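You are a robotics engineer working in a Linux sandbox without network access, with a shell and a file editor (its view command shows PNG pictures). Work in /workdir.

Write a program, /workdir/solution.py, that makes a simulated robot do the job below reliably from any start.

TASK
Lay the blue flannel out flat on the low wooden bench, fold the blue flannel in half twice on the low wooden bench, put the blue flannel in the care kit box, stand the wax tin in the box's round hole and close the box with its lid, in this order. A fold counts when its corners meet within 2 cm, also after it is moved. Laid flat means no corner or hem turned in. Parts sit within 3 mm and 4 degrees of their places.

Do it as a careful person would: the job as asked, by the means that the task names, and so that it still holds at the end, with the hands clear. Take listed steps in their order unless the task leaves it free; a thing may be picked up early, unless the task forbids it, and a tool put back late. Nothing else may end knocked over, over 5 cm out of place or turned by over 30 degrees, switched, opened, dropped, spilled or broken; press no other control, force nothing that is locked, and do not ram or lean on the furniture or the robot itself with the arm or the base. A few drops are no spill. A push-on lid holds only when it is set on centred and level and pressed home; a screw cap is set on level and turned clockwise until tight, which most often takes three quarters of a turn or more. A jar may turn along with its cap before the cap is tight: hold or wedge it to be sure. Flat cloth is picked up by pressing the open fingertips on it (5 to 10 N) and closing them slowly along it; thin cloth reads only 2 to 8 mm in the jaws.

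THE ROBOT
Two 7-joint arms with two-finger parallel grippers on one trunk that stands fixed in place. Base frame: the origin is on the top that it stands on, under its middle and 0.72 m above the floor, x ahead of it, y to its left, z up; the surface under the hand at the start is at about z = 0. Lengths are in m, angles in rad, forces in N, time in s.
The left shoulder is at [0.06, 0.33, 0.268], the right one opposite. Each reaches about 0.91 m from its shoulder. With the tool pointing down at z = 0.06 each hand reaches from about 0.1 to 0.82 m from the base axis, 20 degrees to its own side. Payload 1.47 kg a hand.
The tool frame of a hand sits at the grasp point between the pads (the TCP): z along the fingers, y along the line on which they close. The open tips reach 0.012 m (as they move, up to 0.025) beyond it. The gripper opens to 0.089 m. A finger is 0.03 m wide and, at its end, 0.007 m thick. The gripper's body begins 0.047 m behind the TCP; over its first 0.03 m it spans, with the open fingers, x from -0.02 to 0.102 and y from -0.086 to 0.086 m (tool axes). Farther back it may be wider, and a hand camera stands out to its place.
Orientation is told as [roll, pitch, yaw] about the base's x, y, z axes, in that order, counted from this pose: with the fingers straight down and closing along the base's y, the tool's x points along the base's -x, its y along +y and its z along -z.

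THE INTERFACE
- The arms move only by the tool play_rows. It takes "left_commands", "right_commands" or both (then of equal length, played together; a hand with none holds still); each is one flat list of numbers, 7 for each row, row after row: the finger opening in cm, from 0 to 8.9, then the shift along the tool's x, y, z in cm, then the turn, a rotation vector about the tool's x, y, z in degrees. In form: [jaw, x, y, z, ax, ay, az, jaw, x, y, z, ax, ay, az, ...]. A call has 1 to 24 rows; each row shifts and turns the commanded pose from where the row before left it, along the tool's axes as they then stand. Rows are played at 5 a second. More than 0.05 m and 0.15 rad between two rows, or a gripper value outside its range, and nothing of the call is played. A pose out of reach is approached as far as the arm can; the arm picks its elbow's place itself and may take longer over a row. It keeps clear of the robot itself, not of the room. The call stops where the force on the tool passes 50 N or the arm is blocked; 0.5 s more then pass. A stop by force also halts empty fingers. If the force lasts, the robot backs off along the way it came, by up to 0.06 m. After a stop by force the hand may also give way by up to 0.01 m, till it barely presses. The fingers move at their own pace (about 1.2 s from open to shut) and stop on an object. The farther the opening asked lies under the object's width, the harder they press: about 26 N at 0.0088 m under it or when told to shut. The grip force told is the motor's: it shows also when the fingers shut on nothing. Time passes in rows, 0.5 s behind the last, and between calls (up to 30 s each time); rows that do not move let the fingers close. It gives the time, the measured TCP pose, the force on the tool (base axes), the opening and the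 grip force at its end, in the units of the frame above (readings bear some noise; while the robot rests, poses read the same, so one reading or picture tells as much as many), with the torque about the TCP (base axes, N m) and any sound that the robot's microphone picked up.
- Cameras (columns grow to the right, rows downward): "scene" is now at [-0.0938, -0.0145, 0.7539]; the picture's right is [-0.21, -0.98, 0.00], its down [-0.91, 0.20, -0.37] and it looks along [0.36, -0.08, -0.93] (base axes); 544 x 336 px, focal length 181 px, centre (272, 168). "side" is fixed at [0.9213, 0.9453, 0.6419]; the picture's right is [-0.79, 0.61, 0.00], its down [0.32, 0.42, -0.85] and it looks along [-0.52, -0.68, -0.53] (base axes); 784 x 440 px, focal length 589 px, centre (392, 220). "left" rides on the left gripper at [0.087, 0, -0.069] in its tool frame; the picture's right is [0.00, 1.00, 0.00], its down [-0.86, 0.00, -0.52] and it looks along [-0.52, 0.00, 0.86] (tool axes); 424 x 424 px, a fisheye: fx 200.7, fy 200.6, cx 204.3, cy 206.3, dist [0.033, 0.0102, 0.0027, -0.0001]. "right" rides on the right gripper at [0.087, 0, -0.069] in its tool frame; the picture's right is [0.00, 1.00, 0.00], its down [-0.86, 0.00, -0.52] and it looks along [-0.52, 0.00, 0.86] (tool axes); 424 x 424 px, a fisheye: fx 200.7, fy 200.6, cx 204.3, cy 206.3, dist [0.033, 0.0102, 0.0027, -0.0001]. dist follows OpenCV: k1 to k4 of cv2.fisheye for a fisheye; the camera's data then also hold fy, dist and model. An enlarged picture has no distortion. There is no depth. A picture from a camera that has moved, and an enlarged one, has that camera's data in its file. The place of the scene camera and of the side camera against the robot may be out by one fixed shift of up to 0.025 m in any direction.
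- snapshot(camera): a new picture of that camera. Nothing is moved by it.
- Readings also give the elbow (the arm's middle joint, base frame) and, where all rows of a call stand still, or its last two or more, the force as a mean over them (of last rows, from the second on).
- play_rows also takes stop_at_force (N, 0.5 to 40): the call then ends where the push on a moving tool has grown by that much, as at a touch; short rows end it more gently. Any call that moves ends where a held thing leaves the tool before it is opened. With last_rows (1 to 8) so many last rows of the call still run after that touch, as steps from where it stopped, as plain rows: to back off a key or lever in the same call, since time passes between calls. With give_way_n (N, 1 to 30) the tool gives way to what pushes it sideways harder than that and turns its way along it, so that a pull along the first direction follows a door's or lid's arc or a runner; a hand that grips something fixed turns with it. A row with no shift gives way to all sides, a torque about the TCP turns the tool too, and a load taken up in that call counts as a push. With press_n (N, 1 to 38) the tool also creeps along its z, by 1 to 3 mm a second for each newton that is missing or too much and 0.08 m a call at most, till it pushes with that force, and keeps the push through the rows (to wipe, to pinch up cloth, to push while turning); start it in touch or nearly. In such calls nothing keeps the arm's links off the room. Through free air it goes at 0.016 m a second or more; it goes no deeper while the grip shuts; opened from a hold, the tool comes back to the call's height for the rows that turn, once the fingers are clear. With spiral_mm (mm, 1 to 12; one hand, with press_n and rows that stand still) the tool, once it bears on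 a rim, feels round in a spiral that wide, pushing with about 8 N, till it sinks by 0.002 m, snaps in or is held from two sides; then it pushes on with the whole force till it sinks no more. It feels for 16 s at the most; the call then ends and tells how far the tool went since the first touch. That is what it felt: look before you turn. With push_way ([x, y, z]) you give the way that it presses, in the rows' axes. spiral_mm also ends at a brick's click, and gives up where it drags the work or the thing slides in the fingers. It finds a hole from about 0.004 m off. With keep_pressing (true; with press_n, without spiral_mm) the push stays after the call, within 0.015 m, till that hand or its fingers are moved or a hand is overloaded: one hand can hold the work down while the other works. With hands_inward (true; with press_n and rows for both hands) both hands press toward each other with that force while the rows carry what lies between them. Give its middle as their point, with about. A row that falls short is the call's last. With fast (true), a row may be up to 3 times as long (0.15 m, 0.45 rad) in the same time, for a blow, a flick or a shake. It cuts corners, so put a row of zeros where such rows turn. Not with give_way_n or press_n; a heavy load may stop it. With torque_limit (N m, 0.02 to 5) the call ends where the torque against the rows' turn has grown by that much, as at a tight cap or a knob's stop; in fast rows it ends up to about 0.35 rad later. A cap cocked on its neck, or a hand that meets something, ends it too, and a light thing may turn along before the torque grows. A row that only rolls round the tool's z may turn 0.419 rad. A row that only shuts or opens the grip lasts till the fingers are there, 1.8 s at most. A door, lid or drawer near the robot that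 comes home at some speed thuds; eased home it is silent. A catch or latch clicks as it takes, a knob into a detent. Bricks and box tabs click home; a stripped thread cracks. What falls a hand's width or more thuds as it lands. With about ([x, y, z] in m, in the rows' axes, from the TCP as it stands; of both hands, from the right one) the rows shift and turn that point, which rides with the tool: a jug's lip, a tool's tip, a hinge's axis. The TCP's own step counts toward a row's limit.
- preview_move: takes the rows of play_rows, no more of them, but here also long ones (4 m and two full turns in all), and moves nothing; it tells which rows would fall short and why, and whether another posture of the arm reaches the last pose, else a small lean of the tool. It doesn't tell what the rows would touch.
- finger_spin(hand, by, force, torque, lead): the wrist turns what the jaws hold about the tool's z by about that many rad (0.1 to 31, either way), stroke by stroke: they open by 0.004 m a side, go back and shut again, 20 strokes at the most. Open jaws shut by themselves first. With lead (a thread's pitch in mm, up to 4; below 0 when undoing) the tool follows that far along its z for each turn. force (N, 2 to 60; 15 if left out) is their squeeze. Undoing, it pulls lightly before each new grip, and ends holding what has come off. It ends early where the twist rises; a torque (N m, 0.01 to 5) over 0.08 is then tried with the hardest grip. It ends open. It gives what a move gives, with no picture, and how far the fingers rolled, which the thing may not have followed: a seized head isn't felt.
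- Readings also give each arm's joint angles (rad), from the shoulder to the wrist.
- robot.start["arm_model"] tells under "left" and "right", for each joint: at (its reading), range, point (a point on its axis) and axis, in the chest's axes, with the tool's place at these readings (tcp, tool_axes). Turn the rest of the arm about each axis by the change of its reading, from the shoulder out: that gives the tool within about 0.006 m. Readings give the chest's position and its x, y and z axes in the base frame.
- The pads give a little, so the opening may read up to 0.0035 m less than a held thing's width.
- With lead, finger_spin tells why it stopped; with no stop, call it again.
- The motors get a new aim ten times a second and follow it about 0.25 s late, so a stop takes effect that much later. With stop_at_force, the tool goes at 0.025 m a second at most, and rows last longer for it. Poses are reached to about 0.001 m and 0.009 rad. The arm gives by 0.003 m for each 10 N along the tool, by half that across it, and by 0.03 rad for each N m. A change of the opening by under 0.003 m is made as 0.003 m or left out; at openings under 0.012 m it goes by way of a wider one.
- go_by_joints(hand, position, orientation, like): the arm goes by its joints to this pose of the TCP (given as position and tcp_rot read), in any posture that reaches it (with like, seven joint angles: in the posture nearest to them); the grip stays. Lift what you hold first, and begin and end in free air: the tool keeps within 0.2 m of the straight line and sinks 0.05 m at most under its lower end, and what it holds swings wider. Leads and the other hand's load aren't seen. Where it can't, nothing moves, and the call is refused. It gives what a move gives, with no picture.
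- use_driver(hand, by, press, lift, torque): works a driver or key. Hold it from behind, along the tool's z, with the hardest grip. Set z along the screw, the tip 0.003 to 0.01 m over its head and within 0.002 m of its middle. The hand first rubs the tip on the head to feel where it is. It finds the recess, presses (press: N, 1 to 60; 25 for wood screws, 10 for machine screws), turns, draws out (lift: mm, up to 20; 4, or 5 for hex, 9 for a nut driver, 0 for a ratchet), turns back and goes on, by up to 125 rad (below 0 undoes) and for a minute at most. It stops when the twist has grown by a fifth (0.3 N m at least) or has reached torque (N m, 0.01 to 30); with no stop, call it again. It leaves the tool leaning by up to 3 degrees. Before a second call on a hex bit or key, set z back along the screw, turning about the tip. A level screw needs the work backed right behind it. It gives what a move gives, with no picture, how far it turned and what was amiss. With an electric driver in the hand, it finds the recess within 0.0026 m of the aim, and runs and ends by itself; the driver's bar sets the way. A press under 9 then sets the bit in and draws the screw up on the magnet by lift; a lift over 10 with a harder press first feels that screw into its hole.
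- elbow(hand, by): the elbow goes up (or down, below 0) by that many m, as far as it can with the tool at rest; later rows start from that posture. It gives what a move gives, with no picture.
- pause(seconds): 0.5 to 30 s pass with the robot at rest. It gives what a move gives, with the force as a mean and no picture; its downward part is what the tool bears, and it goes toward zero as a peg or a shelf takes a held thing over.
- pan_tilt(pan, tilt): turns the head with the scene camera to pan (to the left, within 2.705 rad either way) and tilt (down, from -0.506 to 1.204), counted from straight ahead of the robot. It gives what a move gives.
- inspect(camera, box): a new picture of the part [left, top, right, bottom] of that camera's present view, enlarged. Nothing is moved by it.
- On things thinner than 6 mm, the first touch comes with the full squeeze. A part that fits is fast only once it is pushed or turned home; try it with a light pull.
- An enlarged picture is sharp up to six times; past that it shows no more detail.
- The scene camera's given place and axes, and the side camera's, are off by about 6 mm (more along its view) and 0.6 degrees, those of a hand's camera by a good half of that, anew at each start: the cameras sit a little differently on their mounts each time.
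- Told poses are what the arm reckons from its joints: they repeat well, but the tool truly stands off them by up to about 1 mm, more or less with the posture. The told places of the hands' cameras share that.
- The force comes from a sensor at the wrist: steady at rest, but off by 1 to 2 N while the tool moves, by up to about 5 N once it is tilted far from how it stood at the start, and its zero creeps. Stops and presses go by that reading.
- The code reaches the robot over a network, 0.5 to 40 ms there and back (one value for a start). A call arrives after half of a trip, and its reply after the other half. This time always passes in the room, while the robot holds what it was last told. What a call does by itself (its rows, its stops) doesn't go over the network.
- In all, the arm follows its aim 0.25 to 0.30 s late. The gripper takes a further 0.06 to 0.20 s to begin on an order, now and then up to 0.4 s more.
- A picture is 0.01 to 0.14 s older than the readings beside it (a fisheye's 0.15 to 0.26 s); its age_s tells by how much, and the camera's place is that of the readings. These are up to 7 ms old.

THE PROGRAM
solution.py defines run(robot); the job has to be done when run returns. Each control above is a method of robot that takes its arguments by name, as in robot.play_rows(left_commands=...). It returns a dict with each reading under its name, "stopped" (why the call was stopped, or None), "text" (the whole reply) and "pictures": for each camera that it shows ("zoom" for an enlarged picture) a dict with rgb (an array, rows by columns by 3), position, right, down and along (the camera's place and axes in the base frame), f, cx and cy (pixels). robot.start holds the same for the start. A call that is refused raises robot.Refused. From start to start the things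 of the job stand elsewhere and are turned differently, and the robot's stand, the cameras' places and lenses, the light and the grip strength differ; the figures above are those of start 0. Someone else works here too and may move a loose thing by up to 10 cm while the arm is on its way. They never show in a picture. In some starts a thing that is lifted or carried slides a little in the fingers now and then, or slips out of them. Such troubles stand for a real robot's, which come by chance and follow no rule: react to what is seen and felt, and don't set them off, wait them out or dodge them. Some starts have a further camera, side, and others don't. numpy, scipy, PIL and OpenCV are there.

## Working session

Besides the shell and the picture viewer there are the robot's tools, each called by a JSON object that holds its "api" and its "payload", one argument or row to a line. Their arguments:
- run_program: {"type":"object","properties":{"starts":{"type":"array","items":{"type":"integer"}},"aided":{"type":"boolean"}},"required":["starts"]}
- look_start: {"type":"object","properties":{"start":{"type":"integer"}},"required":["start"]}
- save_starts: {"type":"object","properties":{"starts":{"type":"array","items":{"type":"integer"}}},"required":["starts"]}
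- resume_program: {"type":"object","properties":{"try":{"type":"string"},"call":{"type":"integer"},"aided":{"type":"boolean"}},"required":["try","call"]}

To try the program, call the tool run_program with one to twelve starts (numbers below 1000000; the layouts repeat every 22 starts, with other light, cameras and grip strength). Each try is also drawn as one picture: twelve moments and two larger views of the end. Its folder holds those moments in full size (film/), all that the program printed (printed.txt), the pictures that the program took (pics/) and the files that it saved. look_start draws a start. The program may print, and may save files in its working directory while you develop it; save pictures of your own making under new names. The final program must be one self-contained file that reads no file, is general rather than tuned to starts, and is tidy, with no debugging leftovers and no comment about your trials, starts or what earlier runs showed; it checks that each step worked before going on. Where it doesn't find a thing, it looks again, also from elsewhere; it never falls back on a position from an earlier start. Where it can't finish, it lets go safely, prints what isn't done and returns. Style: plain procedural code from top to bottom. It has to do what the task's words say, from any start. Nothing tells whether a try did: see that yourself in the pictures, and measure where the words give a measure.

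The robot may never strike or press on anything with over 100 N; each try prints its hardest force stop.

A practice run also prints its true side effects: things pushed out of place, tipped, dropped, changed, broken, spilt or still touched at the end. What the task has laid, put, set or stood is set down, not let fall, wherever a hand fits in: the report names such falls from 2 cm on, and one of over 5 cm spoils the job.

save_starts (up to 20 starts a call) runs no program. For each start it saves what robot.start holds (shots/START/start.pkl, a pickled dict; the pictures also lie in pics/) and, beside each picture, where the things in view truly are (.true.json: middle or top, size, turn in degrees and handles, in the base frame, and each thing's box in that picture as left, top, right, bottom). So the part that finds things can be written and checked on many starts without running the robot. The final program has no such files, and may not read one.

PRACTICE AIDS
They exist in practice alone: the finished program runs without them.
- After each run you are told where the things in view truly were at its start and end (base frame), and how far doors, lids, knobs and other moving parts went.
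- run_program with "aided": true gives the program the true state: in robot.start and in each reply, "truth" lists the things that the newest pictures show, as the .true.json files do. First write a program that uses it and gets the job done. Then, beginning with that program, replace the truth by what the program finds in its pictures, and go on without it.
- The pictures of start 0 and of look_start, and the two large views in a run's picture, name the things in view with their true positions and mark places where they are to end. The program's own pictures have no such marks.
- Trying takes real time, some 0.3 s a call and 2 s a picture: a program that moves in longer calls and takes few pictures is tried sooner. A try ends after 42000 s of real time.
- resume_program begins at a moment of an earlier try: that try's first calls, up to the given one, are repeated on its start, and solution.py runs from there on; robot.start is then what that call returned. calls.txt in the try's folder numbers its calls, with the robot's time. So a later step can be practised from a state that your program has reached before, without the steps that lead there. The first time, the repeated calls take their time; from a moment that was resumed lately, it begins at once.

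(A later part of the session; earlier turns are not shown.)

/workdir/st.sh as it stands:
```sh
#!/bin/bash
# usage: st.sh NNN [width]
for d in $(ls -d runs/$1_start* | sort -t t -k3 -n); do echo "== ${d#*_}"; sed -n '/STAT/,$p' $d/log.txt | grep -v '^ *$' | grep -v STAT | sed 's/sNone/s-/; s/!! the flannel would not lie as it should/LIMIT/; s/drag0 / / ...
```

```bash
cd /workdir && cat src/clothvis.py src/find.py
```

```text
# ---------------------------------------------------------------- seeing the flannel

def tints(image):
    """Logarithms of green to red and of blue to green: colour, whatever the brightness."""
    image = cv2.GaussianBlur(image, (0, 0), 0.8) + 3
    return np.log(image[..., 1] / image[..., 0]), np.log(image[..., 2] / image[..., 1])


def cloth_mask(image, valid, least_blue):
    """The flannel in a top view: the bluish patch that holds the most plain blue."""
    green, blue = tints(image)
    core = valid & (blue > 0.03) & (green + blue > 0.15) & (image[..., 2] > 25)
    loose = (valid & (blue > least_blue) & (green + blue > -0.12)).astype(np.uint8)
    count, labels = cv2.connectedComponents(cv2.morphologyEx(loose, cv2.MORPH_OPEN, np.ones((2, 2))) & loose, connectivity=4)
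    votes = np.bincount(labels[core], minlength=count)
    votes[0] = 0
    if votes.max() < 300:
        return np.zeros_like(loose)
    mask = cv2.dilate((labels == votes.argmax()).astype(np.uint8), np.ones((3, 3))) & loose
    outlines = cv2.findContours(mask, cv2.RETR_EXTERNAL, cv2.CHAIN_APPROX_NONE)[0]
    return cv2.drawContours(np.zeros_like(mask), [max(outlines, key=cv2.contourArea)], -1, 1, cv2.FILLED)


def outline_of(mask, points):
    """The outline of a mask in the base frame, counter-clockwise, a point every millimetre."""
    cells = max(cv2.findContours(mask, cv2.RETR_EXTERNAL, cv2.CHAIN_APPROX_NONE)[0], key=len)[:, 0]
    line = gaussian_filter1d(points[cells[:, 1], cells[:, 0], :2], 1.0, axis=0, mode="wrap")
    if cross(line, np.roll(line, -1, 0)).sum() < 0:
        line = line[::-1]
    line = np.vstack([line, line[:1]])
    run = np.r_[0, np.cumsum(np.linalg.norm(np.diff(line, axis=0), axis=1))]
    at = np.arange(0, run[-1], 0.001)
    return np.stack([np.interp(at, run, line[:, 0]), np.interp(at, run, line[:, 1])], 1)


def cross(a, b):
    return a[..., 0] * b[..., 1] - a[..., 1] * b[..., 0]


def unit(v):
    return np.asarray(v, float) / (np.linalg.norm(v) + 1e-12)


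def fit_line(points):
    """Middle, direction (from the first point to the last) and scatter of a run of points."""
    middle = points.mean(0)
    _, spread, axes = np.linalg.svd(points - middle, full_matrices=False)
    return middle, axes[0] * np.sign(axes[0] @ (points[-1] - points[0])), spread[1] / np.sqrt(len(points))


def meet(p, d, q, e):
    return p + d * cross(q - p, e) / (cross(d, e) + 1e-12)


def cloth_view(pic, centre, half=0.3, z=0.002):
    """What one picture shows of the flannel, or None."""
    image, valid, points = top_view(pic, centre, half, z)
    least_blue = -0.13
    if "box" in AT:
        least_blue = np.where(point_gaps(points[..., :2], footprint("box")) < 0.004, 0.06, least_blue)
    mask = cloth_mask(image, valid, least_blue)
    if mask.sum() < 3000:
        return None
    outline = outline_of(mask, points)
    cells = np.round((outline - points[0, 0, :2]) / 0.001).astype(int).clip(0, len(mask) - 1)
    rim = cv2.erode(valid.astype(np.uint8), np.ones((7, 7)), borderValue=0)[cells[:, 0], cells[:, 1]] == 0
    return {"pic": pic, "eye": frame(pic)[0], "mask": mask, "points": points, "outline": outline, "rim": rim,
            "whole": not rim.any(), "area": mask.sum() * 1e-6, "centre": points[mask > 0][:, :2].mean(0)}


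def straight_run(line, k, way):
    """The outline as it leaves its point k one way: a place on it, its direction, and for how many millimetres it is straight."""
    middle, direction, _ = fit_line(line[(k + way * np.arange(3, 17)) % len(line)])
    for length in range(20, 64, 4):
        longer = fit_line(line[(k + way * np.arange(3, length + 1)) % len(line)])
        if longer[2] > 0.0006 + 4e-6 * length:
            return middle, direction, length - 4
        if length <= 32:
            middle, direction, _ = longer
    return middle, direction, 60


def tips_of(view):
    """The pointed places of the outline, each with the two hems that leave it, counter-clockwise first."""
    line = view["outline"]
    back, ahead = line - np.roll(line, 9, 0), np.roll(line, -9, 0) - line
    turn = np.arctan2(cross(back, ahead), (back * ahead).sum(1))
    tips = []
    for k in np.flatnonzero((turn > 0.65) & (turn == maximum_filter1d(turn, 17, mode="wrap")) & ~view["rim"]):
        (p, d, run_d), (q, e, run_e) = straight_run(line, k, 1), straight_run(line, k, -1)
        point, angle = meet(p, d, q, e), np.degrees(np.arccos(np.clip(d @ e, -1, 1)))
        blunt = np.linalg.norm(point - line[k])
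        doubt = max(angle - 95, 0) / 25 + 600 * min(blunt, 0.01) - min(run_d, run_e) / 60
        tips.append({"point": point if blunt < 0.008 else line[k], "hems": np.array([d, e]), "runs": (run_d, run_e), "doubt": doubt, "eye": view["eye"]})
    return tips


def crossing(eyes, points):
    """Where the rays from these eyes through these points of the bench meet, and by how much they miss each other."""
    ways = np.c_[points, np.full(len(points), 0.002)] - eyes
    ways /= np.linalg.norm(ways, axis=1)[:, None]
    across = np.eye(3) - ways[:, :, None] * ways[:, None]
    point = np.linalg.solve(across.sum(0) + np.diag([0, 0, 1e-4]), np.einsum("kij,kj->i", across, eyes))
    return point, np.linalg.norm(np.einsum("kij,kj->ki", across, point - eyes), axis=1).max()


def likely_corners(views):
    """The tips that several views show, the least doubtful first: a true corner lies on the bench, square and with straight
    hems, and the end of a fold doesn't."""
    groups = []
    for tip in sorted((tip for view in views for tip in tips_of(view)), key=lambda tip: tip["doubt"]):
        for group in groups:
            if (np.linalg.norm(group[0]["point"] - tip["point"]) < 0.014 and unit(group[0]["hems"].sum(0)) @ unit(tip["hems"].sum(0)) > 0.7
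                    and not any(np.allclose(known["eye"], tip["eye"]) for known in group)):
                group.append(tip)
                break
        else:
            groups.append([tip])
    corners = []
    for group in (group for group in groups if len(group) > 1):
        every = {key: np.array([tip[key] for tip in group]) for key in group[0]}
        point, miss = crossing(every["eye"], every["point"])
        doubt = np.median(every["doubt"]) + 250 * np.clip(point[2], 0.002, 0.014) + 500 * miss + len(views) - len(group) - 1
        corners.append({"point": point[:2], "hems": np.array([unit(hem) for hem in np.median(every["hems"], 0)]),
                        "runs": np.median(every["runs"], 0), "doubt": doubt})
    return sorted(corners, key=lambda corner: corner["doubt"])


def neighbours(corners, outline):
    """Pairs of corners that one hem may join, the likeliest first; each corner's side tells which of its hems that is."""
    line = gaussian_filter1d(outline, 4.0, axis=0, mode="wrap")
    at = [np.linalg.norm(line - corner["point"], axis=1).argmin() for corner in corners]
    pairs = []
    for (a, start), (b, end) in permutations(zip(corners, at), 2):
        count, chord = (end - start) % len(line), b["point"] - a["point"]
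        path = np.vstack([a["point"], np.roll(line, -start, 0)[:count + 1], b["point"]])
        length, apart = np.linalg.norm(np.diff(path, axis=0), axis=1).sum(), np.linalg.norm(chord)
        straight = ramp(apart, 0.22, 0.27) * ramp(np.abs(cross(unit(chord), path - a["point"])).max(), 0.035, 0.015)
        passed = sum(max(3.5 - corner["doubt"], 0) for corner, k in zip(corners, at) if 15 < (k - start) % len(line) < count - 15)
        misfit = max(length - 0.305, 0) * 60 + max(0.22 - length, 0) * 30 + max(apart - 0.3, 0) * 200
        pairs.append((a["doubt"] + b["doubt"] + misfit + passed - 3 * straight, dict(a, side=0), dict(b, side=1)))
    return sorted(pairs, key=lambda pair: pair[0])


def frame_of(view):
    """The corners of the smallest rectangle round the outline, counter-clockwise."""
    rough = cv2.boxPoints(cv2.minAreaRect((view["outline"] * 1000).astype(np.float32))).astype(float) / 1000
    return rough if cross(rough[1] - rough[0], rough[2] - rough[1]) > 0 else rough[::-1]


def corners_of(view):
    """The four tips of a flannel that lies squarely, counter-clockwise."""
    line, rough, corners = view["outline"], frame_of(view), []
    for k in range(4):
        way = unit(unit(rough[k] - rough[k - 1]) + unit(rough[k] - rough[k - 3]))
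        far = line @ way
        tip = line[far > far.max() - 0.002].mean(0)
        corners.append(tip + way * (far.max() + 0.0013 - tip @ way))
    return np.array(corners)


def bluntness(view):
    """How far the outline stays, at its worst corner, from where the two edges next to that corner would meet."""
    line, rough, gaps = view["outline"], frame_of(view), []
    for k in range(4):
        ways = [unit(rough[k - 3] - rough[k]), unit(rough[k - 1] - rough[k])]
        edges = []
        for way, inward in (ways, ways[::-1]):
            along, inside = (line - rough[k]) @ way, (line - rough[k]) @ inward
            near = (along > 0.018) & (along < 0.07) & (inside < np.minimum(0.8 * along, 0.035))
            edges += fit_line(line[near])[:2] if near.sum() > 15 else (rough[k], way)
        gaps.append(np.linalg.norm(line - meet(*edges), axis=1).min())
    return max(gaps)


def side_lengths(corners):
    return np.linalg.norm(np.roll(corners, -1, 0) - corners, axis=1)


def squarely(view):
    """Whether the outline has four corners and not much besides."""
    return bluntness(view) < 0.012 and inside(corners_of(view), view["outline"]) > -0.032


def folds_shown(view, lenient=False):
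    """How many neat folds the outline tells of: 0 where the flannel lies flat, None where it is neither flat nor neatly folded."""
    sides, share, gap = np.sort(side_lengths(corners_of(view))), view["area"] / SIDE**2, bluntness(view)
    short, long = np.sort(side_lengths(frame_of(view))[:2])
    log("shape", "share %.3f" % share, sides, "rect %.3f %.3f gap %.4f" % (short, long, gap))
    if share > 0.965 and sides[0] > 0.286 - 0.004 * lenient and gap < 0.006:
        return 0
    if 0.47 < share and short < 0.157 and 0.29 < sides[2] and long < 0.31 and gap < 0.01:
        return 1
    if 0.235 < share and long < 0.166 and gap < 0.012:
        return 2
    return None

# ---------------------------------------------------------------- looking for things

SWEEPS = ([(0.69, 0.27), (0.47, 0.05), (0.25, -0.17)], [(0.3, 0.45), (0.55, -0.05), (0.22, 0.02)])
MIDDLE = np.array([0.45, 0.05])


def sweep(k):
    """Pictures of the whole bench, from high up."""
    TAG[0] = "sweep"
    return [look_down(xy, 0.42, -2.4, ahead=0.04) for xy in SWEEPS[k % 2]]


def guess(name, pics, centre, half):
    """A thing's place in these pictures, or None. The lid may lie on the bench, on the box or against it."""
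    rough, fit, heights = {"box": (rough_box, fit_box, [RIM]), "lid": (rough_lid, fit_lid, [LID_TOP, LID_SEATED, 0.03]),
                           "tin": (rough_tin, fit_rings, [TIN_TOP, TIN_TOP + 0.01])}[name]
    best, most = None, -1.0
    for z in heights:
        place = rough(pics, centre, half, z)
        if place is not None:
            place, share = fit(pics, place)
            best, most = (place, share) if share > most else (best, most)
        if most > 0.7:
            break
    return best, most


def search(name, pics=None):
    """The rough place of a thing, wherever on the bench it is."""
    for k in range(4):
        pics = pics or sweep(k)
        if name == "flannel":
            views = [view for view in (cloth_view(pic, pic["position"], 0.45) for pic in pics) if view]
            place = max(views, key=lambda view: view["area"] * (1 + view["whole"]))["centre"] if views else None
        else:
            place = guess(name, pics, MIDDLE, 0.55)[0]
        if place is not None:
            return place
        pics = None
    raise Trouble("the %s is nowhere to be seen" % name)


def locate(name, yaw=None):
    """Measures the box, the lid or the tin from above; returns that picture."""
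    for k in range(5):
        TAG[0] = name
        pic = look_down(AT[name], 0.22 if name == "tin" else 0.33, yaw, aside=(0, 0, 0.03, -0.03, 0)[k])
        place, share = guess(name, [pic], AT[name], 0.3)
        if place is None or (k == 2 and share < 0.4):
            AT[name] = search(name)
            continue
        moved, AT[name] = np.linalg.norm(place[:2] - AT[name][:2]), place
        check(name, place, share)
        if moved < 0.03 and share > (0.5 if k < 3 else 0.25):
            return pic
    raise Trouble("could not measure the " + name)


def margin_round(outline, margin):
    out = outline - outline.mean(0)
    return np.c_[outline + margin * out / np.linalg.norm(out, axis=1)[:, None], np.zeros(len(out))]


def see_flannel(height):
    """A view of the whole flannel from above, from an enlarged picture if that shows it whole."""
    for _ in range(5):
        TAG[0] = "flannel"
        z = 0.012 if "box" in AT and point_gaps(AT["flannel"], footprint("box")) < 0 else 0.002
        view = cloth_view(look_down(AT["flannel"], height), AT["flannel"], z=z)
        if view is None:
            AT["flannel"] = search("flannel")
            continue
        AT["flannel"] = (view["outline"].min(0) + view["outline"].max(0)) / 2
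        if view["whole"]:
            TAG[0] = "zoom"
            close = cloth_view(enlarged(view["pic"], margin_round(view["outline"], 0.02)), AT["flannel"], z=z)
            return close if close and close["whole"] else view
        height = min(height + 0.06, 0.45)
    raise Trouble("could not see the whole flannel")


def circle(hand, outline, enlarge=True):
    """Plain and enlarged pictures of what lies within an outline, from up to four sides."""
    centre, radius = cv2.minEnclosingCircle(outline.astype(np.float32))
    centre, height = np.array(centre), np.clip(2 * radius + 0.05, 0.28, 0.4)
    turns = angle_of(centre - SHOULDER[hand]) - 1.0 - 0.95 * np.arange(4)
    plain, close = [], []
    for yaw, ahead, aside, higher in zip(turns, (0.07, 0.04, 0.03, 0.08), (0.06, -0.06, 0.06, -0.06), (0.04, 0, 0, 0.04)):
        p = look_pose(hand, centre, height + higher, yaw, ahead, aside)
        if holds(other(hand)) and route_gap([(hand, p)]) < 0.015:
            continue
        TAG[0] = "survey"
        plain.append(look_from(hand, p))
        TAG[0] = "close"
        if enlarge:
            close.append(enlarged(plain[-1], margin_round(outline, 0.02)))
    if not MOUNT[hand].any():
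        calibrate(hand, ROBOT["bench pictures"] + plain, centre)
        ROBOT["bench pictures"] += plain
    return plain, close


def corners_around(hand, outline):
    """The likely corners of the flannel within an outline, and the flannel's own outline."""
    plain, close = ([view for view in (cloth_view(pic, outline.mean(0), 0.32) for pic in pics) if view] for pics in circle(hand, outline))
    if not plain:
        raise Trouble("the flannel is not where it was")
    corners = likely_corners(close)
    note_corners(corners)
    return corners, max(plain, key=lambda view: view["area"] * (1 + view["whole"]))["outline"]


def find_things(pics):
    for name in ("box", "lid", "tin"):
        AT[name] = search(name, pics)
        check(name, AT[name], 1)


def survey():
    """Finds all four things, and how the left camera sits on its hand."""
    pics = sweep(0)
    learn_bench(pics)
    ROBOT["bench pictures"] = list(pics)
    AT["flannel"] = search("flannel", pics)
    for k in range(3):
        circle("left", rectangle(AT["flannel"] + 0.1 * np.sign(k) * heading(2.5 * k), 0, (0.2, 0.2)), enlarge=False)
        if MOUNT["left"].any():
            return find_things(pics)
    raise Trouble("could not find how the camera sits on the hand")
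```

```bash
cd /workdir && cat src/motion.py src/plan.py
```

```text
# ---------------------------------------------------------------- moving
# A pose is [x, y, z, yaw, lean x, lean y, opening]: the place of the shut fingertips, the unwrapped turn about the
# vertical, a lean as a level rotation vector, and the finger opening.

STILL = np.array([0.003, 0.003, 0.003, 0.02, 0.02, 0.02])


def call(name, **arguments):
    try:
        reply = getattr(ROBOT["robot"], name)(**arguments)
    except ROBOT["robot"].Refused as refusal:
        raise Trouble("refused: %s" % refusal)
    ROBOT.update(reply)
    note_call(name)
    return reply


def other(hand):
    return HANDS[hand == "left"]


def heading(angle):
    return np.stack([np.cos(angle), np.sin(angle)], -1)


def angle_of(v):
    return np.arctan2(v[..., 1], v[..., 0])


def wrap(angle, period=2 * np.pi):
    return (angle + period / 2) % period - period / 2


def left_of(v):
    return np.stack([-v[..., 1], v[..., 0]], -1)


def pose(xy, z, yaw, jaw, toward=(0.0, 0.0)):
    """toward: the level direction that the wrist leans to, as long as the lean in rad."""
    xy, toward = np.asarray(xy, float), np.asarray(toward)
    return np.stack(np.broadcast_arrays(xy[..., 0], xy[..., 1], z, yaw, -toward[..., 1], toward[..., 0], jaw), -1)


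def toward_of(p):
    return -left_of(p[..., 4:6])


def tool_axes(p):
    return (Rot.from_rotvec([p[4], p[5], 0]) * Rot.from_euler("z", p[3])).as_matrix() @ FINGERS_DOWN


def pose_of(tip, axes, about, jaw):
    """The pose of fingertips with these tool axes, its yaw within half a turn of about."""
    lean = np.cross([0, 0, 1.0], -axes[:, 2])
    lean = unit(lean) * np.arctan2(np.linalg.norm(lean), -axes[2, 2])
    upright = Rot.from_rotvec(-lean).as_matrix() @ axes @ FINGERS_DOWN
    return np.r_[tip, about + wrap(angle_of(upright[:2, 0]) - about), lean[:2], jaw]


def measured(hand):
    axes = Rot.from_euler("xyz", ROBOT[hand + "_tcp_rot"]).as_matrix() @ FINGERS_DOWN
    tip = np.array(ROBOT[hand + "_position"]) + TIP * axes[:, 2]
    wrist = ROBOT[hand + "_joint angles"][6] * (1 if hand == "left" else -1)
    return pose_of(tip, axes, angle_of(tip[:2] - SHOULDER[hand]) - np.pi + wrist, JAW[hand])


def width(hand):
    return ROBOT[hand + "_grip_width"]


def holds(hand):
    return JAW[hand] == 0 and width(hand) > 0.0008


def must(stopped):
    if stopped:
        raise Trouble(stopped)


def changed(p, xy=None, z=None, yaw=None, jaw=None, toward=None):
    return pose(p[:2] if xy is None else xy, p[2] if z is None else z, p[3] if yaw is None else yaw,
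                p[6] if jaw is None else jaw, toward_of(p) if toward is None else toward)


def play(tracks, **options):
    """Plays rows of poses, one list for each hand that moves."""
    rows = {}
    for hand, track in tracks.items():
        track = [measured(hand)] + list(track)
        axes = [tool_axes(p) for p in track]
        tcp = [p[:3] - TIP * a[:, 2] for p, a in zip(track, axes)]
        rows[hand] = [[np.clip(track[k + 1][6], 0, OPEN) * 100, *(axes[k].T @ (tcp[k + 1] - tcp[k]) * 100),
                       *Rot.from_matrix(axes[k].T @ axes[k + 1]).as_rotvec(degrees=True)] for k in range(len(track) - 1)]
    for first in range(0, len(rows[hand]), 24):
        part = {hand: np.round(r[first:first + 24], 4) for hand, r in rows.items()}
        reply = call("play_rows", **{hand + "_commands": r.ravel().tolist() for hand, r in part.items()}, **options)
        JAW.update({hand: r[-1, 0] / 100 for hand, r in part.items()})
        if reply["stopped"]:
            log("stopped", reply["stopped"])
            return reply["stopped"]
    for hand, track in tracks.items():
        if np.linalg.norm((measured(hand) - track[-1])[:3]) > 0.012 and "press_n" not in options:
            log("fell short", hand, track[-1], reply["text"])
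            return "the %s hand fell short" % hand
    return None


def move(paths, step=0.04, turn=0.13, jaw_step=1.0, rest=0, **options):
    """Moves one hand or both through the given poses in straight lines; tells why it was stopped, if it was."""
    paths = {hand: np.vstack([measured(hand), path]) for hand, path in paths.items()}
    tracks = {hand: [] for hand in paths}
    steps = np.broadcast_to(step, len(next(iter(paths.values()))) - 1)
    for k, length in enumerate(steps):
        count = 1
        for path in paths.values():
            d = path[k + 1] - path[k]
            count = max(count, np.linalg.norm(d[:3]) / length, np.linalg.norm(d[3:6]) / turn, abs(d[6]) / jaw_step)
        count = int(np.ceil(count - 1e-6))
        for hand, path in paths.items():
            tracks[hand] += list(np.linspace(path[k], path[k + 1], count + 1)[1:])
    return play({hand: track + track[-1:] * rest for hand, track in tracks.items()}, **options)


def segment_gap(a, b, c, d):
    """Distance between the segments ab and cd; below zero where they cross."""
    def to_segment(p, s, t):
        along = np.clip(((p - s) * (t - s)).sum(-1) / (((t - s) ** 2).sum(-1) + 1e-12), 0, 1)
        return np.linalg.norm(p - s - along[..., None] * (t - s), axis=-1)
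    gap = np.minimum(np.minimum(to_segment(a, c, d), to_segment(b, c, d)), np.minimum(to_segment(c, a, b), to_segment(d, a, b)))
    crossing = (cross(b - a, c - a) * cross(b - a, d - a) < 0) & (cross(d - c, a - c) * cross(d - c, b - c) < 0)
    return np.where(crossing, -gap, gap)


def reach_room(hand, xy, leaning=0.0):
    """How far inside its working range a hand is at this place: upright, or reaching that much farther by leaning."""
    out = np.linalg.norm(xy - SHOULDER[hand], axis=-1)
    return np.min([0.71 + leaning - out, out - 0.25, np.linalg.norm(xy - SHOULDER[other(hand)], axis=-1) - 0.19, np.linalg.norm(xy, axis=-1) - 0.16], 0)


def pair_room(left, right):
    apart = segment_gap(SHOULDER["left"], left, SHOULDER["right"], right) - 0.10
    return np.minimum(np.minimum(reach_room("left", left), reach_room("right", right)), apart)


def hand_balls(hand, p):
    """Balls that enclose a hand and its forearm: centres and radii."""
    linkage = 0.025 + p[6] / 2
    local = np.array([[0, 0, -0.015, 0.02], [0, linkage, -0.06, 0.02], [0, -linkage, -0.06, 0.02], [0, 0.02, -0.1, 0.04],
                      [0, -0.02, -0.1, 0.04], [0, 0.02, -0.14, 0.04], [0, -0.02, -0.14, 0.04], [0, 0, -0.2, 0.047], [0, 0, -0.26, 0.05],
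                      [0.094, 0, -0.11, 0.025], [0.06, 0, -0.135, 0.015], [-0.036, 0, -0.125, 0.023]])
    centres = p[:3] + local[:, :3] @ tool_axes(p).T
    back = np.r_[SHOULDER[hand], 0.55] - centres[8]
    forearm = centres[8] + np.outer([0.076, 0.15, 0.22, 0.29], unit(back))
    return np.vstack([centres, forearm]), np.r_[local[:, 3], [0.058] * 4]


def hands_gap(left, right):
    (a, ra), (b, rb) = hand_balls("left", left), hand_balls("right", right)
    return (np.linalg.norm(a[:, None] - b[None], axis=-1) - ra[:, None] - rb[None]).min()


def way_gap(left, right):
    """The least gap between the hands along two paths that are followed together."""
    return min(hands_gap(a, b) for k in range(len(left) - 1)
               for a, b in zip(np.linspace(left[k], left[k + 1], 9), np.linspace(right[k], right[k + 1], 9)))


def wrist_turn(hand, p):
    """About how far the last joint is turned from its middle in a pose."""
    out = p[..., :2] - SHOULDER[hand]
    return p[..., 3] - angle_of(out) + np.pi - 1.6 * cross(out, toward_of(p)) / np.linalg.norm(out, axis=-1)


def wrist_room(hand, path):
    """How far the wrist stays from the ends of its turn along a path."""
    return 3.05 - np.abs(wrist_turn(hand, np.asarray(path))).max()


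def leaned(hand, p):
    """The pose with the wrist leaned toward the shoulder as far as the reach asks."""
    out = p[:2] - SHOULDER[hand]
    short = np.linalg.norm(out) - (0.056 + np.sqrt(0.649**2 - (p[2] + 0.004) ** 2))
    return p if short <= 0 else changed(p, toward=-unit(out) * min(short / 0.24, 0.6))


def within_reach(hand, p):
    wrist = p[:3] - 0.325 * tool_axes(p)[:, 2]
    return np.hypot(np.linalg.norm(wrist[:2] - SHOULDER[hand]) - 0.076, wrist[2] - 0.321) < 0.645


def turned(path, by):
    return np.asarray(path) + [0, 0, 0, by, 0, 0, 0]


def best_turn(hand, path, period=np.pi):
    """The path with the hand turned by whole periods so that the wrist has room and least to turn."""
    now = measured(hand)[3]
    choices = [turned(path, k * period) for k in range(-8, 9)]
    return min(choices, key=lambda c: abs(np.atleast_2d(c)[0, 3] - now) - 30 * min(wrist_room(hand, c) - 0.4, 0))


def best_turns(paths):
    """As best_turn for two hands, which also have to keep clear of each other; None where they can't. A hand that holds
    something stays turned as it is."""
    choices = {hand: [c for c in (turned(paths[hand], k * np.pi) for k in ([0] if holds(hand) else range(-5, 6))) if wrist_room(hand, c) > 0.1]
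               for hand in HANDS}
    best, least = None, np.inf
    for left, right in product(choices["left"], choices["right"]):
        gap = way_gap(left, right)
        cost = -300 * min(gap - 0.025, 0) + sum(abs(c[0, 3] - measured(hand)[3]) - 20 * min(wrist_room(hand, c) - 0.4, 0)
                                                for hand, c in zip(HANDS, (left, right)))
        if gap > 0.004 and cost < least:
            best, least = {"left": left, "right": right}, cost
    return best


def within_turn(hand, xy, yaw):
    toward = angle_of(xy - SHOULDER[hand])
    return np.clip(yaw, toward - 5.6, toward - 0.65)


def parked(hand):
    xy, now = SHOULDER[hand] + 0.33 * heading(-0.6 if hand == "right" else 0.45), measured(hand)
    return pose(xy, 0.2, within_turn(hand, xy, now[3]), now[6])


def arc(hand, start, end):
    """About the poses that a hand passes when its joints turn evenly from one pose to the other."""
    path, out = np.linspace(start, end, 12), np.array([start[:2], end[:2]]) - SHOULDER[hand]
    path[:, :2] = SHOULDER[hand] + np.linspace(*np.linalg.norm(out, axis=1), 12)[:, None] * heading(np.linspace(*angle_of(out), 12))
    return path


def go(hand, p):
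    """Brings a hand to a pose by its joints, with the elbow above the line from the shoulder to the hand."""
    if (np.abs(p - measured(hand))[:6] < STILL).all() and abs(ROBOT[hand + "_joint angles"][2]) < 0.2:
        return
    axes, out, sign = tool_axes(p), angle_of(p[:2] - SHOULDER[hand]), -1 if hand == "left" else 1
    try:
        stopped = call("go_by_joints", hand=hand, position=(p[:3] - TIP * axes[:, 2]).tolist(),
                       orientation=Rot.from_matrix(axes @ FINGERS_DOWN).as_euler("xyz").tolist(),
                       like=[sign * out, 0.1, 0, 2.1, 0, 0.9, sign * (out - p[3] - np.pi)])["stopped"]
    except Trouble as refusal:
        log("refused", hand, p, refusal)
        STAT.append("refused")
        stopped = move({hand: arc(hand, measured(hand), changed(p, jaw=JAW[hand]))[1:]})
    if stopped:
        raise Trouble("the %s hand was stopped on its way: %s" % (hand, stopped))


def route_gap(route):
    """The least gap between the hands when they go to these poses one after the other."""
    at, least = {hand: measured(hand) for hand in HANDS}, np.inf
    for hand, goal in route:
        for at[hand] in arc(hand, at[hand], goal)[1:]:
            least = min(least, hands_gap(at["left"], at["right"]))
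    return least


def travel(goals):
    """Brings hands to new poses, well above the bench and clear of each other. An empty hand that has no goal steps aside."""
    goals = {**{hand: parked(hand) for hand in HANDS if not holds(hand)}, **goals}
    legs, aside = list(goals.items()), [(hand, parked(hand)) for hand in goals]
    routes = [before + after for before in ([], aside[:1], aside[1:], aside, aside[::-1]) for after in (legs, legs[::-1])]
    now = {hand: measured(hand) for hand in HANDS}
    last = hands_gap(*({**now, **goals}[hand] for hand in HANDS))
    route = max(routes, key=lambda route: min(route_gap(route), 0.03, last - 0.002))
    if route_gap(route) < min(0.0, hands_gap(now["left"], now["right"]) - 0.002):
        raise Trouble("the hands would meet")
    for hand, goal in route:
        go(hand, goal)


def picture(camera, box=None):
    reply = call("snapshot", camera=camera) if box is None else call("inspect", camera=camera, box=[int(v) for v in box])
    pic = dict(reply["pictures"][camera if box is None else "zoom"], camera=camera)
    note_picture(pic)
    return pic


def enlarged(pic, points):
    """A new, enlarged picture of the part of a camera's present view that holds these points."""
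    uv = project(pic, points)
    size = np.clip(np.ptp(uv, axis=0).max(), 72, 420)
    corner = np.clip((uv.min(0) + uv.max(0) - size) / 2, 0, 423 - size)
    return picture(pic["camera"], [*corner, *(corner.astype(int) + int(size))])


def look_pose(hand, xy, height, yaw, ahead=None, aside=0.0):
    """The pose that holds the hand's camera at this height with the place that far ahead of it and to its left, or as near
    to that as the robot's own body allows."""
    ahead = 0.13 * height if ahead is None else ahead
    xy = xy + (0.087 - ahead) * heading(yaw) - aside * left_of(heading(yaw))
    for post, least in ((np.zeros(2), 0.17), (SHOULDER[other(hand)], 0.23), (SHOULDER[hand], 0.25)):
        xy = post + unit(xy - post) * max(np.linalg.norm(xy - post), least)
    return leaned(hand, pose(xy, height - 0.094, within_turn(hand, xy, yaw), OPEN))


def look_from(hand, p):
    travel({hand: p})
    play({hand: [changed(measured(hand), jaw=OPEN)]})
    return picture(hand)


def look_down(xy, height, yaw=None, **offsets):
    """A picture from the left hand above a place."""
    xy = np.asarray(xy, float)[:2]
    yaw = within_turn("left", xy, measured("left")[3] if yaw is None else yaw)
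    return look_from("left", look_pose("left", xy, height, yaw, **offsets))

# ---------------------------------------------------------------- where to work

def rectangle(centre, yaw, size):
    """Corners, counter-clockwise."""
    a, b = heading(yaw) * size[0] / 2, left_of(heading(yaw)) * size[1] / 2
    return np.asarray(centre)[..., None, :2] + np.stack([a + b, b - a, -a - b, a - b], -2)


def outside(shape, other):
    """How far the points of other lie beyond the best-parting edge of a convex, counter-clockwise shape."""
    edges = np.roll(shape, -1, -2) - shape
    edges = edges / np.linalg.norm(edges, axis=-1, keepdims=True)
    return cross(other[..., None, :, :] - shape[..., :, None, :], edges[..., :, None, :]).min(-1).max(-1)


def inside(shape, other):
    """How far all points of other lie within a convex, counter-clockwise shape."""
    edges = np.roll(shape, -1, 0) - shape
    return (cross(edges[:, None], other[..., None, :, :] - shape[:, None]) / np.linalg.norm(edges, axis=1)[:, None]).min((-2, -1))


def shapes_gap(a, b):
    return np.maximum(outside(a, b), outside(b, a))


def footprint(name):
    return rectangle(AT[name], AT[name][2], BOX)


def things():
    """The outlines of all that stands on the bench but the flannel."""
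    return [footprint("box"), footprint("lid"), rectangle(AT["tin"], 0, (2 * TIN_RADIUS,) * 2), rectangle((0, 0), 0, (0.18, 0.12)),
            *(rectangle(SHOULDER[hand], 0, (0.13, 0.13)) for hand in HANDS)]


def clearance(shapes):
    """How far convex shapes stay from the things on the bench, and inside the part of it that those things mark out."""
    bench = cv2.convexHull(np.vstack(things()).astype(np.float32))[:, 0].astype(float)
    return np.min([0.02 + inside(bench, shapes)] + [shapes_gap(shapes, thing) for thing in things()], 0)


def finger_room(p):
    """The gap between the fingers of a hand that stands on the bench and the things on it."""
    return min(shapes_gap(rectangle(p, p[3], (0.03, p[6] + 0.02)), thing) for thing in things())


def point_gaps(points, shape):
    """How far each point lies outside a convex, counter-clockwise shape."""
    return outside(shape, points[..., None, :])


def places(yaws):
    """A grid of places in front of the robot, each with all these directions."""
    x, y, yaw = (g.ravel() for g in np.meshgrid(np.arange(0.24, 0.56, 0.01), np.arange(-0.3, 0.31, 0.01), yaws))
    return np.stack([x, y], 1), heading(yaw)


def work_place(trailing):
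    """Where to lay the flannel: its middle and the direction from the right hand to the left. trailing is +1 where the
    flannel is to lie to the left of that direction, else -1."""
    centre, along = places(np.radians(np.arange(0, 181, 7.5)))
    across = along * SIDE / 2
    ahead = left_of(across)
    front, rear = (1.3, 1.0) if trailing > 0 else (1.0, 1.3)
    room = clearance(centre[:, None] + np.stack([across + front * ahead, front * ahead - across, -across - rear * ahead, across - rear * ahead], 1))
    back = trailing * ahead
    arms = np.min([pair_room(centre + 0.9 * across + k * back, centre - 0.9 * across + k * back) for k in (1.5, -0.9)], 0)
    for hand, sign in zip(HANDS, (1, -1)):
        arms = np.minimum(arms, 0.665 - np.linalg.norm(centre + 0.9 * sign * across + 1.5 * back - SHOULDER[hand], axis=1))
    best = (np.minimum(room, arms + 0.015) + 0.1 * np.minimum(arms, 0.05) + 0.1 * np.minimum(room, 0.05)).argmax()
    log("work place", centre[best], along[best], "room", room[best], "arms", arms[best])
    return centre[best], along[best]


def drag_end(hand, anchor, start):
    """Where a hand can drag the flannel to, away from the anchor, so that it trails over free bench within the other hand's reach."""
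    way = heading(np.radians(np.arange(0, 360, 5)))
    end, tail, side = anchor + 0.37 * way, anchor + 0.1 * way, 0.07 * left_of(way)
    room = clearance(np.stack([end + side, tail + side, tail - side, end - side], 1))
    arms = pair_room(end, tail) if hand == "left" else pair_room(tail, end)
    best = (np.minimum(np.minimum(room, arms), 0.03) - 0.05 * np.linalg.norm(end - start, axis=1)).argmax()
    log("drag end", hand, anchor, end[best], room[best], arms[best])
    return end[best]


def spun(vectors, turn):
    vectors = np.asarray(vectors)
    return vectors[..., :1] * heading(turn) + vectors[..., 1:] * left_of(heading(turn))


def arm_room(paths, period):
    """The room for both arms and wrists along paths, given by stop and by choice. The hands may be turned by whole periods."""
    rooms = [pair_room(*(paths[hand][..., :2] + 0.3 * toward_of(paths[hand]) for hand in HANDS)).min(0)]
    for hand, path in paths.items():
        turns = wrist_turn(hand, path)
        rooms.append(0.12 * (2.85 - np.ptp(turns, axis=0) / 2 - np.abs(wrap((turns.max(0) + turns.min(0)) / 2, period))))
    return np.min(rooms, 0)


def side_by_side(ends, across):
    """The grips for the second fold, at the two long edges of the doubled flannel. The hands turn their cameras away from
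    each other and lean outward, so that the pads' outer corners bear on the edges."""
    return {hand: pose(ends[hand] - 0.017 * sign * across, 0.012, angle_of(-sign * across), 0.045, 0.25 * sign * across) for hand, sign in zip(HANDS, (1, -1))}


def second_room(middle, across):
    """The room for the grips of the second fold; across leads from the right hand to the left."""
    grips = side_by_side({"left": middle + SIDE / 4 * across, "right": middle - SIDE / 4 * across}, across)
    return arm_room({hand: grip[None] for hand, grip in grips.items()}, 2 * np.pi)


def before_second(middle, way):
    """How well a first fold that lies here suits the second."""
    return np.minimum(np.maximum(second_room(middle, way), second_room(middle, -way)), 0.025)


def way_into_box():
    """The middle of the felt, and the way to it over the box's near wall."""
    forward = heading(AT["box"][2])
    return AT["box"][:2] - 0.035 * left_of(forward), forward * np.sign(forward @ AT["box"][:2])


def before_box(middle, way):
    """How well a second fold that lies here suits being drawn into the box by its crease."""
    felt, forward = way_into_box()
    return 0.15 * np.minimum(((felt - 0.17 * forward - middle) * way).sum(-1), 0.08) + 0.015 * way @ forward


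def crease_ahead(grips):
    """How far ahead of the middle of a fold the fingertips lay it down: the gathered ridge lies down beyond them."""
    return SIDE / 4 + 0.0145 - grips["left"][6] / 2


def landing_place(grips, landing, outlook):
    """Where to lay a fold down: its middle, the way from there to its crease, and how far the hands turn meanwhile."""
    pivot, across = (grips["left"][:2] + grips["right"][:2]) / 2, grips["left"][:2] - grips["right"][:2]
    turns = angle_of(across) + np.radians(np.arange(-67.5, 68, 7.5))
    middle, way = places(np.r_[turns - np.pi / 2, turns + np.pi / 2])
    turn, length = wrap(angle_of(left_of(way)) - angle_of(across), np.pi), np.linalg.norm(across) + 0.03
    paths = {hand: np.array([np.broadcast_to(grip, (len(turn), 7))] + [
        pose(middle + (crease_ahead(grips) - behind) * way + spun(grip[:2] - pivot, turn), z, grip[3] + turn, 0, spun(toward_of(grip), turn) + tip * way)
        for behind, z, tip in (landing[0], (-0.03, 0.01, landing[-1][2]))]) for hand, grip in grips.items()}
    rooms = np.array([clearance(rectangle(middle - 0.01 * way, angle_of(way), (0.2, length))),
                      shapes_gap(rectangle(middle + 0.1 * way, angle_of(way), (0.14, length)), footprint("box")),
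                      arm_room(paths, 2 * np.pi if length < 0.2 else np.pi)])
    best = (2 * np.minimum(rooms.min(0), 0.02) + 0.1 * np.minimum(rooms, 0.06).sum(0) + outlook(middle, way) - 0.003 * np.abs(turn)).argmax()
    log("landing", middle[best], "way %.0f turn %.0f" % (np.degrees(angle_of(way[best])), np.degrees(turn[best])), rooms[:, best], outlook(middle[best], way[best]).round(3))
    return middle[best], way[best], turn[best]
```

```bash
cd /workdir && ./st.sh 038 260
```

```text
== start4
 28s s- a0.30 [101 109] o0.30 z57: (l2* r3) l2.3 r2.9 span275 
 92s s- a0.97 D13/16 [266 282 286 294] o0.97 z15: hem276 lx:39/rx:39 
 112s s- a1.00 D6/7 [278 292 293 294] o0.99 z12: hem301 lx:25/rx:25 
 133s s- a1.00 D8/8 [288 292 294 294] o0.99 z8: hem286 lx:33/rx:33 
 154s s0 a1.00 D13/12 [292 293 295 296] o0.99 z8: diag 13 in45 pull8.3 
 174s s0 a1.00 D-5/-4 [294 295 296 297] o0.99 z6: way-55 turn-7 tip0.35 l2.3/r2.9 sym-130,-131,131,131 l2.3/r2.9 
 220s s1 a0.52 [3 5] o0.51 z8: hem l way13 turn-22 tip0.55 
   g70 l12.5/r7.5 sym117,-126,-122,120 
   g80 l4.9/r6.4 sym106,-121,-118,109 l4.9/r6.4 
 293s s2 a0.27 [31] o0.26 z27: l6.7 l6.4 l6.7 
 328s s2 a0.26 [28] o0.26 z34: @334
 l51.9 held x0.4 z-13.0 s0.74/0.95 touch0.2 top36.2 tin off2.4 @376
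 lid z11.1 t0.9 l0.0 !! the fingers missed lid z10.9 t0.5 l24.1 held x1.7 z-1.0 a-0.2 s0.94 touch2.8 spiral-3.0 lid z48.6 t0.3 top47.7 pressed47.7 @468
== start5
 29s s- a0.28 [ 76 111] o0.28 z54: (l2* r3) l2.9 r2.9 span264 
 100s s- a0.95 D24/19 [276 278 289 289] o0.95 z16: hem277 lx:39/rx:39 
 123s s- a0.98 D3/12 [271 288 290 296] o0.97 z15: hem298 lx:26/rx:26 
 145s s- a0.97 D-4/4 [261 292 292 294] o0.97 z15: hem277 lx:39/rx:39 
 165s s- a0.98 D-8/1 [274 288 295 296] o0.97 z16: hem296 l1:5/r0:28 
 185s s- a0.98 D-8/0 [276 290 295 296] o0.98 z19: hem279 l2:38/r1:5 
 206s s- a0.97 D-13/-1 [268 291 295 297] o0.97 z15: (l1* r0) l2.9 r2.9 span275 
 276s s- a0.97 D11/7 [274 286 291 294] o0.96 z15: hem274 lx:41/rx:34 
 297s s- a0.96 D24/8 [268 284 289 294] o0.96 z15: hem284 lx:35/rx:35 
 317s s- a0.97 D30/18 [260 293 295 296] o0.97 z15: hem274 l2:7/rx:41 
 340s s- a0.97 D29/18 [267 289 295 295] o0.96 z15: hem286 lx:34/rx:34 
 360s s0 a1.00 D11/10 [286 294 297 298] o0.99 z10: diag 13 in45 pull8.5 
 380s s0 a0.97 D-10/-11 [287 291 293 296] o0.98 z9: diag 20 in45 pull5.1 
 401s s0 a0.98 D-6/-7 [289 290 296 296] o0.99 z9: way-157 turn67 tip0.35 l2.9/r2.9 sym-130,-131,128,129 l2.9/r2.9 LIMIT
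== start12
 31s s- a0.34 [102 114] o0.34 z51: (l2 r3*) r2.9 l2.0 span250 
 104s s0 a0.99 D18/17 [284 286 289 290] o0.97 z13: hem289 lx:32/rx:32 
 127s s0 a0.99 D21/20 [286 291 292 295] o0.98 z8: hem288 lx:32/r0:21 
 148s s0 a1.00 D14/13 [291 293 294 296] o0.99 z8: diag 13 in45 pull7.5 
 172s s0 a1.02 D0/-1 [295 295 296 297] o1.00 z7: way-60 turn-7 tip0.35 l2.9/r2.9 sym-131,-132,129,130 l2.9/r2.9 
 211s s1 a0.53 [2 3] o0.51 z11: hem l way8 turn-22 tip0.55 
   g70 l4.0/r3.6 sym121,-119,-120,115 l4.0/r3.6 
 260s s- a0.28 [28] o0.27 z28: shake l2.3 
 286s s- a0.47 [ 73 103] o0.46 z28: (lx* rx) l4.3 r3.2 span280 
 342s s- a0.67 [ 45 193 237 239] o0.64 z20: (l0* r1) l2.9 r3.6 span238 
 404s s- a0.84 [234 254 257 283] o0.83 z31: hem252 lx:54/rx:14 LIMIT
== start13
 27s s- a0.29 [ 97 117] o0.28 z55: (l2* r3) l2.0 r3.2 span250 
 94s s- a0.86 [225 274 282 294] o0.85 z27: hem227 lx:69/rx:69 
 118s s0 a1.01 D17/15 [289 291 295 296] o1.00 z10: hem288 l3:0/rx:32 
 139s s0 a1.00 D15/13 [288 292 292 298] o0.99 z7: diag 13 in45 pull8.5 
 158s s0 a1.00 D-1/-2 [291 291 295 295] o0.98 z7: way-56 turn-15 tip0.35 l2.9/r2.9 sym-130,-129,130,129 l2.9/r2.9 
 197s s1 a0.52 [2 7] o0.51 z11: hem l way11 turn-22 tip0.55 
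   g45 l4.4/r2.3 sym132,-133,-132,131 
   g70 l4.4/r6.0 sym117,-116,-116,115 l4.4/r3.2 
 267s s2 a0.27 [15] o0.26 z26: l2.3 l2.3 l2.0 
 302s s2 a0.27 [18] o0.27 z30: @307
 l50.8 held x1.4 z-13.0 s1.09/0.96 touch9.4 spiral0.3 top36.4 tin off0.2 @352
 lid z11.3 t0.5 l24.1 held x1.1 z0.3 a0.1 s0.96 touch-0.5 lid z49.0 t0.2 top47.3 pressed47.3 @398
== start14
 27s s- a0.34 [104 117] o0.34 z57: (l2* rx)drag214 l2.3 (lx* r3) r2.3 span275 
 100s s- a0.97 D16/12 [275 281 290 291] o0.95 z15: hem279 lx:38/rx:38 
 121s s- a0.99 D2/6 [274 291 292 296] o0.98 z18: hem289 l3:0/r0:32 
 141s s- a0.99 D9/7 [280 288 291 296] o0.98 z10: hem280 lx:37/rx:37 
 161s s0 a1.00 D6/4 [288 290 295 297] o1.00 z9: diag 13 in45 pull6.7 
 180s s0 a0.98 D-7/-9 [285 288 293 293] o0.97 z10: way-48 turn0 tip0.35 l2.3/r2.7 sym-127,-128,128,131 l2.3/r2.7 
 221s s1 a0.52 [2 5] o0.51 z11: hem l way5 turn-38 tip0.55 
   g70 l12.5/r3.4 sym119,-123,-118,120 
   g80 l4.9/r10.6 sym108,-126,-118,107 l4.9/r9.9 
 299s s- a0.29 [28] o0.28 z21: shake l4.6 
 329s s- a0.25 [47 57] o0.25 z54: (lx* r2)drag59 l3.0 (lx* r2) r2.3 span220 
 402s s- a0.37 [ 61 113] o0.36 z42: (lx rx*)drag155 r11.8 !! no second corner can be taken LIMIT
== start15
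 30s s- a0.29 [ 81 108] o0.29 z58: (l2* rx)drag216 l3.2 (lx* r3) r2.8 span250 
 108s s- a0.60 [112 212 223 255] o0.59 z43: (lx r0*)drag68 r2.8 (lx rx*) l3.7 span238 
 181s s- a0.72 [152 214 217 251] o0.66 z57: shake l8.7 
 214s s- a0.30 [63 67] o0.29 z48: (lx r1*)drag161 r6.4 !! no second corner can be taken 
 300s s- a0.29 [63 67] o0.29 z48: (lx* rx)drag209 l3.2 (lx* r1) r3.7 span285 
 393s s- a0.32 [118 121 136 195] o0.32 z32: shake l3.9 LIMIT
== start16
 28s s- a0.25 [ 89 118] o0.25 z54: (l2* r3)drag47 l9.3 (l2* r3) r10.5 slip (l2 r3*) l3.9 span264 
 141s s- a0.40 [71 93] o0.41 z31: (l2* r3) l7.5 r8.1 span275 
 210s s- a0.41 [ 73 145 206 254] o0.41 z27: shake l8.1 
 237s s- a0.38 [ 90 104] o0.37 z40: !! no corner can be taken 
 267s s- a0.38 [ 90 104] o0.37 z40: !! no corner can be taken 
 297s s- a0.38 [ 90 104] o0.37 z40: shake l0.0 !! the fingers caught nothing 
 340s s- a0.39 [ 88 106] o0.38 z35: (lx* rx) l3.3 r3.3 span238 LIMIT
== start17
 26s s- a0.31 [ 89 103] o0.30 z50: (l2* r3)drag31 l2.3 r6.3 span238 
 86s s- a0.87 [237 258 263 293] o0.85 z26: hem242 lx:60/rx:60 
 108s s0 a1.01 D34/18 [275 281 290 296] o0.98 z28: refused hem289 l2:32/r3:26 
 133s s0 a1.02 D13/4 [290 292 295 296] o1.00 z12: diag 13 in45 pull6.8 
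 153s s0 a1.01 D2/-6 [291 292 295 296] o1.00 z12: way-47 turn0 tip0.35 l4.3/r2.6 sym-132,-129,125,129 l2.6/r2.6 
 192s s- a0.52 [ 5 16] o0.50 z18: (l2* r3) l5.0 r2.3 span275 
 258s s- a0.47 [ 10 134 137 168] o0.46 z39: shake l3.3 
 291s s- a0.36 [18 87] o0.36 z31: (lx rx*)drag92 r3.3 (lx rx*) l4.0 span285 
 363s s- a0.34 [13 36] o0.33 z24: (lx* r0) l4.0 r2.6 span220 LIMIT
== start18
 30s s- a0.30 [ 83 107] o0.30 z64: (l2* r3) l2.5 r4.0 span238 
 90s s- a0.91 D29/32 [256 269 281 290] o0.90 z18: hem257 lx:51/rx:51 
 112s s- a0.99 D26/30 [276 289 291 296] o0.97 z12: hem291 lx:30/rx:30 
 134s s0 a1.00 D13/14 [292 292 294 295] o0.99 z9: diag 13 in45 pull8.2 
 154s s0 a1.01 D3/3 [294 294 295 297] o1.00 z8: way-58 turn-15 tip0.35 l2.8/r2.8 sym-131,-132,129,129 l2.8/r2.8 
 192s s1 a0.52 [5 6] o0.51 z10: hem l way10 turn-22 tip0.55 
   g70 l4.7/r3.7 sym121,-120,-119,114 l4.7/r3.1 
 249s s- a0.30 [56] o0.29 z20: shake l0.0 !! the fingers caught nothing 
 296s s- a0.29 [54] o0.29 z20: (lx* rx)drag116 l8.7 !! no second corner can be taken 
 360s s- a0.31 [66] o0.30 z20: (lx* r0)drag78 l2.5 (lx* rx) r0.0 (lx* rx) r1.2 (lx* rx) r4.0 span220 LIMIT
== start19
 30s s- a0.29 [ 79 113] o0.30 z62: (l2* r3) l2.7 r2.7 span270 
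 99s s- a0.97 D22/14 [273 285 287 288] o0.95 z16: hem277 lx:39/rx:39 
 121s s- a1.00 D13/7 [279 286 290 295] o0.99 z12: hem292 l3:0/r0:30 
 142s s- a1.00 D18/11 [281 285 291 296] o0.98 z12: hem283 lx:35/rx:35 
 164s s0 a1.00 D22/13 [287 289 290 297] o0.98 z12: diag 13 in45 pull8.8 
 183s s0 a1.01 D6/-2 [289 292 294 297] o1.00 z12: way-54 turn-7 tip0.35 l2.7/r2.7 sym-131,-131,131,127 l2.7/r2.7 
 222s s1 a0.52 [ 5 14] o0.51 z13: hem l way13 turn-22 tip0.55 
   g45 l4.4/r3.2 sym131,-133,-132,124 l4.0/r3.2 
 274s s2 a0.27 [20] o0.27 z19: l8.0 l4.4 l4.4 
 308s s2 a0.26 [22] o0.25 z26: @314
 l51.7 !! stopped in row 7 (left hand): the held thing left the tool;  l50.8 held x2.1 z-13.0 s1.05/1.05 touch0.1 top36.5 tin off0.8 @393
 lid z11.6 t0.6 l23.9 held x0.8 z0.5 a-0.2 s0.94 touch0.2 lid z49.1 t0.4 top47.4 pressed47.4 @438
== start20
 29s s- a0.32 [ 69 104] o0.32 z66: (l2* rx)drag216 l2.5 (lx* r3) r2.5 span258 
 106s s- a0.95 D28/18 [272 277 284 294] o0.95 z19: hem273 lx:41/rx:32 
 127s s0 a1.00 D21/9 [284 287 288 296] o0.98 z13: hem295 l1:5/r0:22 
 148s s- a1.00 D19/10 [284 288 289 296] o1.00 z13: hem290 lx:31/r1:0 
 171s s0 a1.00 D21/10 [285 289 291 294] o0.99 z14: diag 13 in45 pull8.8 
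 193s s- a0.99 D2/-6 [285 288 292 296] o0.98 z13: hem294 lx:0/rx:29 
 213s s- a0.99 D5/-5 [284 290 290 298] o0.98 z13: hem290 lx:31/rx:31 
 236s s0 a1.00 D9/-0 [285 287 295 298] o0.99 z13: diag 13 in45 pull5.3 
 255s s- a1.00 D7/-1 [286 289 295 297] o1.00 z13: (l1* r0) l2.5 r2.5 span275 
 311s s- a0.99 D16/9 [285 285 287 297] o0.99 z13: hem284 lx:35/rx:35 
 332s s0 a1.00 D11/8 [289 295 296 298] o0.99 z9: hem286 lx:33/rx:33 
 353s s0 a1.01 D3/-0 [292 294 294 298] o1.00 z10: diag 13 in45 pull5.3 
 374s s0 a1.01 D-1/-5 [293 293 294 299] o1.00 z10: way-157 turn-23 tip0.35 l2.8/r2.8 sym131,-133,-130,127 l2.8/r2.8 
 418s s1 a0.52 [3 9] o0.52 z10: hem l way106 turn-7 tip0.55 
   g70 l3.9/r4.5 sym-117,-114,114,119 l3.9/r4.5 
 461s s2 a0.28 [16] o0.27 z21: l10.9 l10.1 l9.5 LIMIT
== start21
 30s s- a0.28 [ 68 113] o0.28 z51: (l2* r3) l2.4 r6.5 span270 
 92s s- a0.96 D16/19 [273 281 285 292] o0.95 z16: hem276 lx:39/rx:39 
 113s s0 a1.00 D11/14 [289 290 292 294] o0.99 z12: hem290 l3:0/r0:31 
 134s s- a0.99 D13/12 [286 286 291 297] o0.98 z9: hem284 l3:0/r0:34 
 154s s0 a0.99 D11/12 [286 286 290 297] o0.99 z9: diag 13 in45 pull7.4 
 175s s0 a1.00 D1/2 [287 288 295 297] o0.99 z10: way-58 turn-7 tip0.35 l2.9/r3.2 sym-119,-129,127,136 l2.9/r2.9 
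 214s s- a0.54 [16 35] o0.54 z15: (l2* r3) l2.4 r10.8 span270 
 284s s- a0.99 D-0/2 [275 291 293 294] o0.98 z12: hem275 lx:40/rx:40 
 305s s- a1.02 D5/7 [293 295 297 298] o1.00 z8: hem294 lx:29/rx:29 
 326s s- a1.02 D2/1 [295 296 297 297] o1.00 z6: hem294 lx:29/rx:29 
 347s s- a1.01 D5/5 [293 295 296 297] o1.00 z6: hem297 lx:27/rx:27 
 368s s0 a1.01 D5/6 [294 296 297 298] o1.00 z5: diag 13 in45 pull5.3 
 389s s0 a1.02 D-2/-1 [294 297 297 298] o1.00 z6: way-56 turn-15 tip0.35 l2.9/r2.9 sym-132,-131,130,131 l2.9/r2.9 
 428s s1 a0.52 [4 4] o0.51 z12: hem l way11 turn-22 tip0.55 
   g45 l3.2/r3.2 sym133,-131,-131,132 
   g70 l4.8/r4.3 sym111,-117,-118,107 l4.3/r4.3 LIMIT
```

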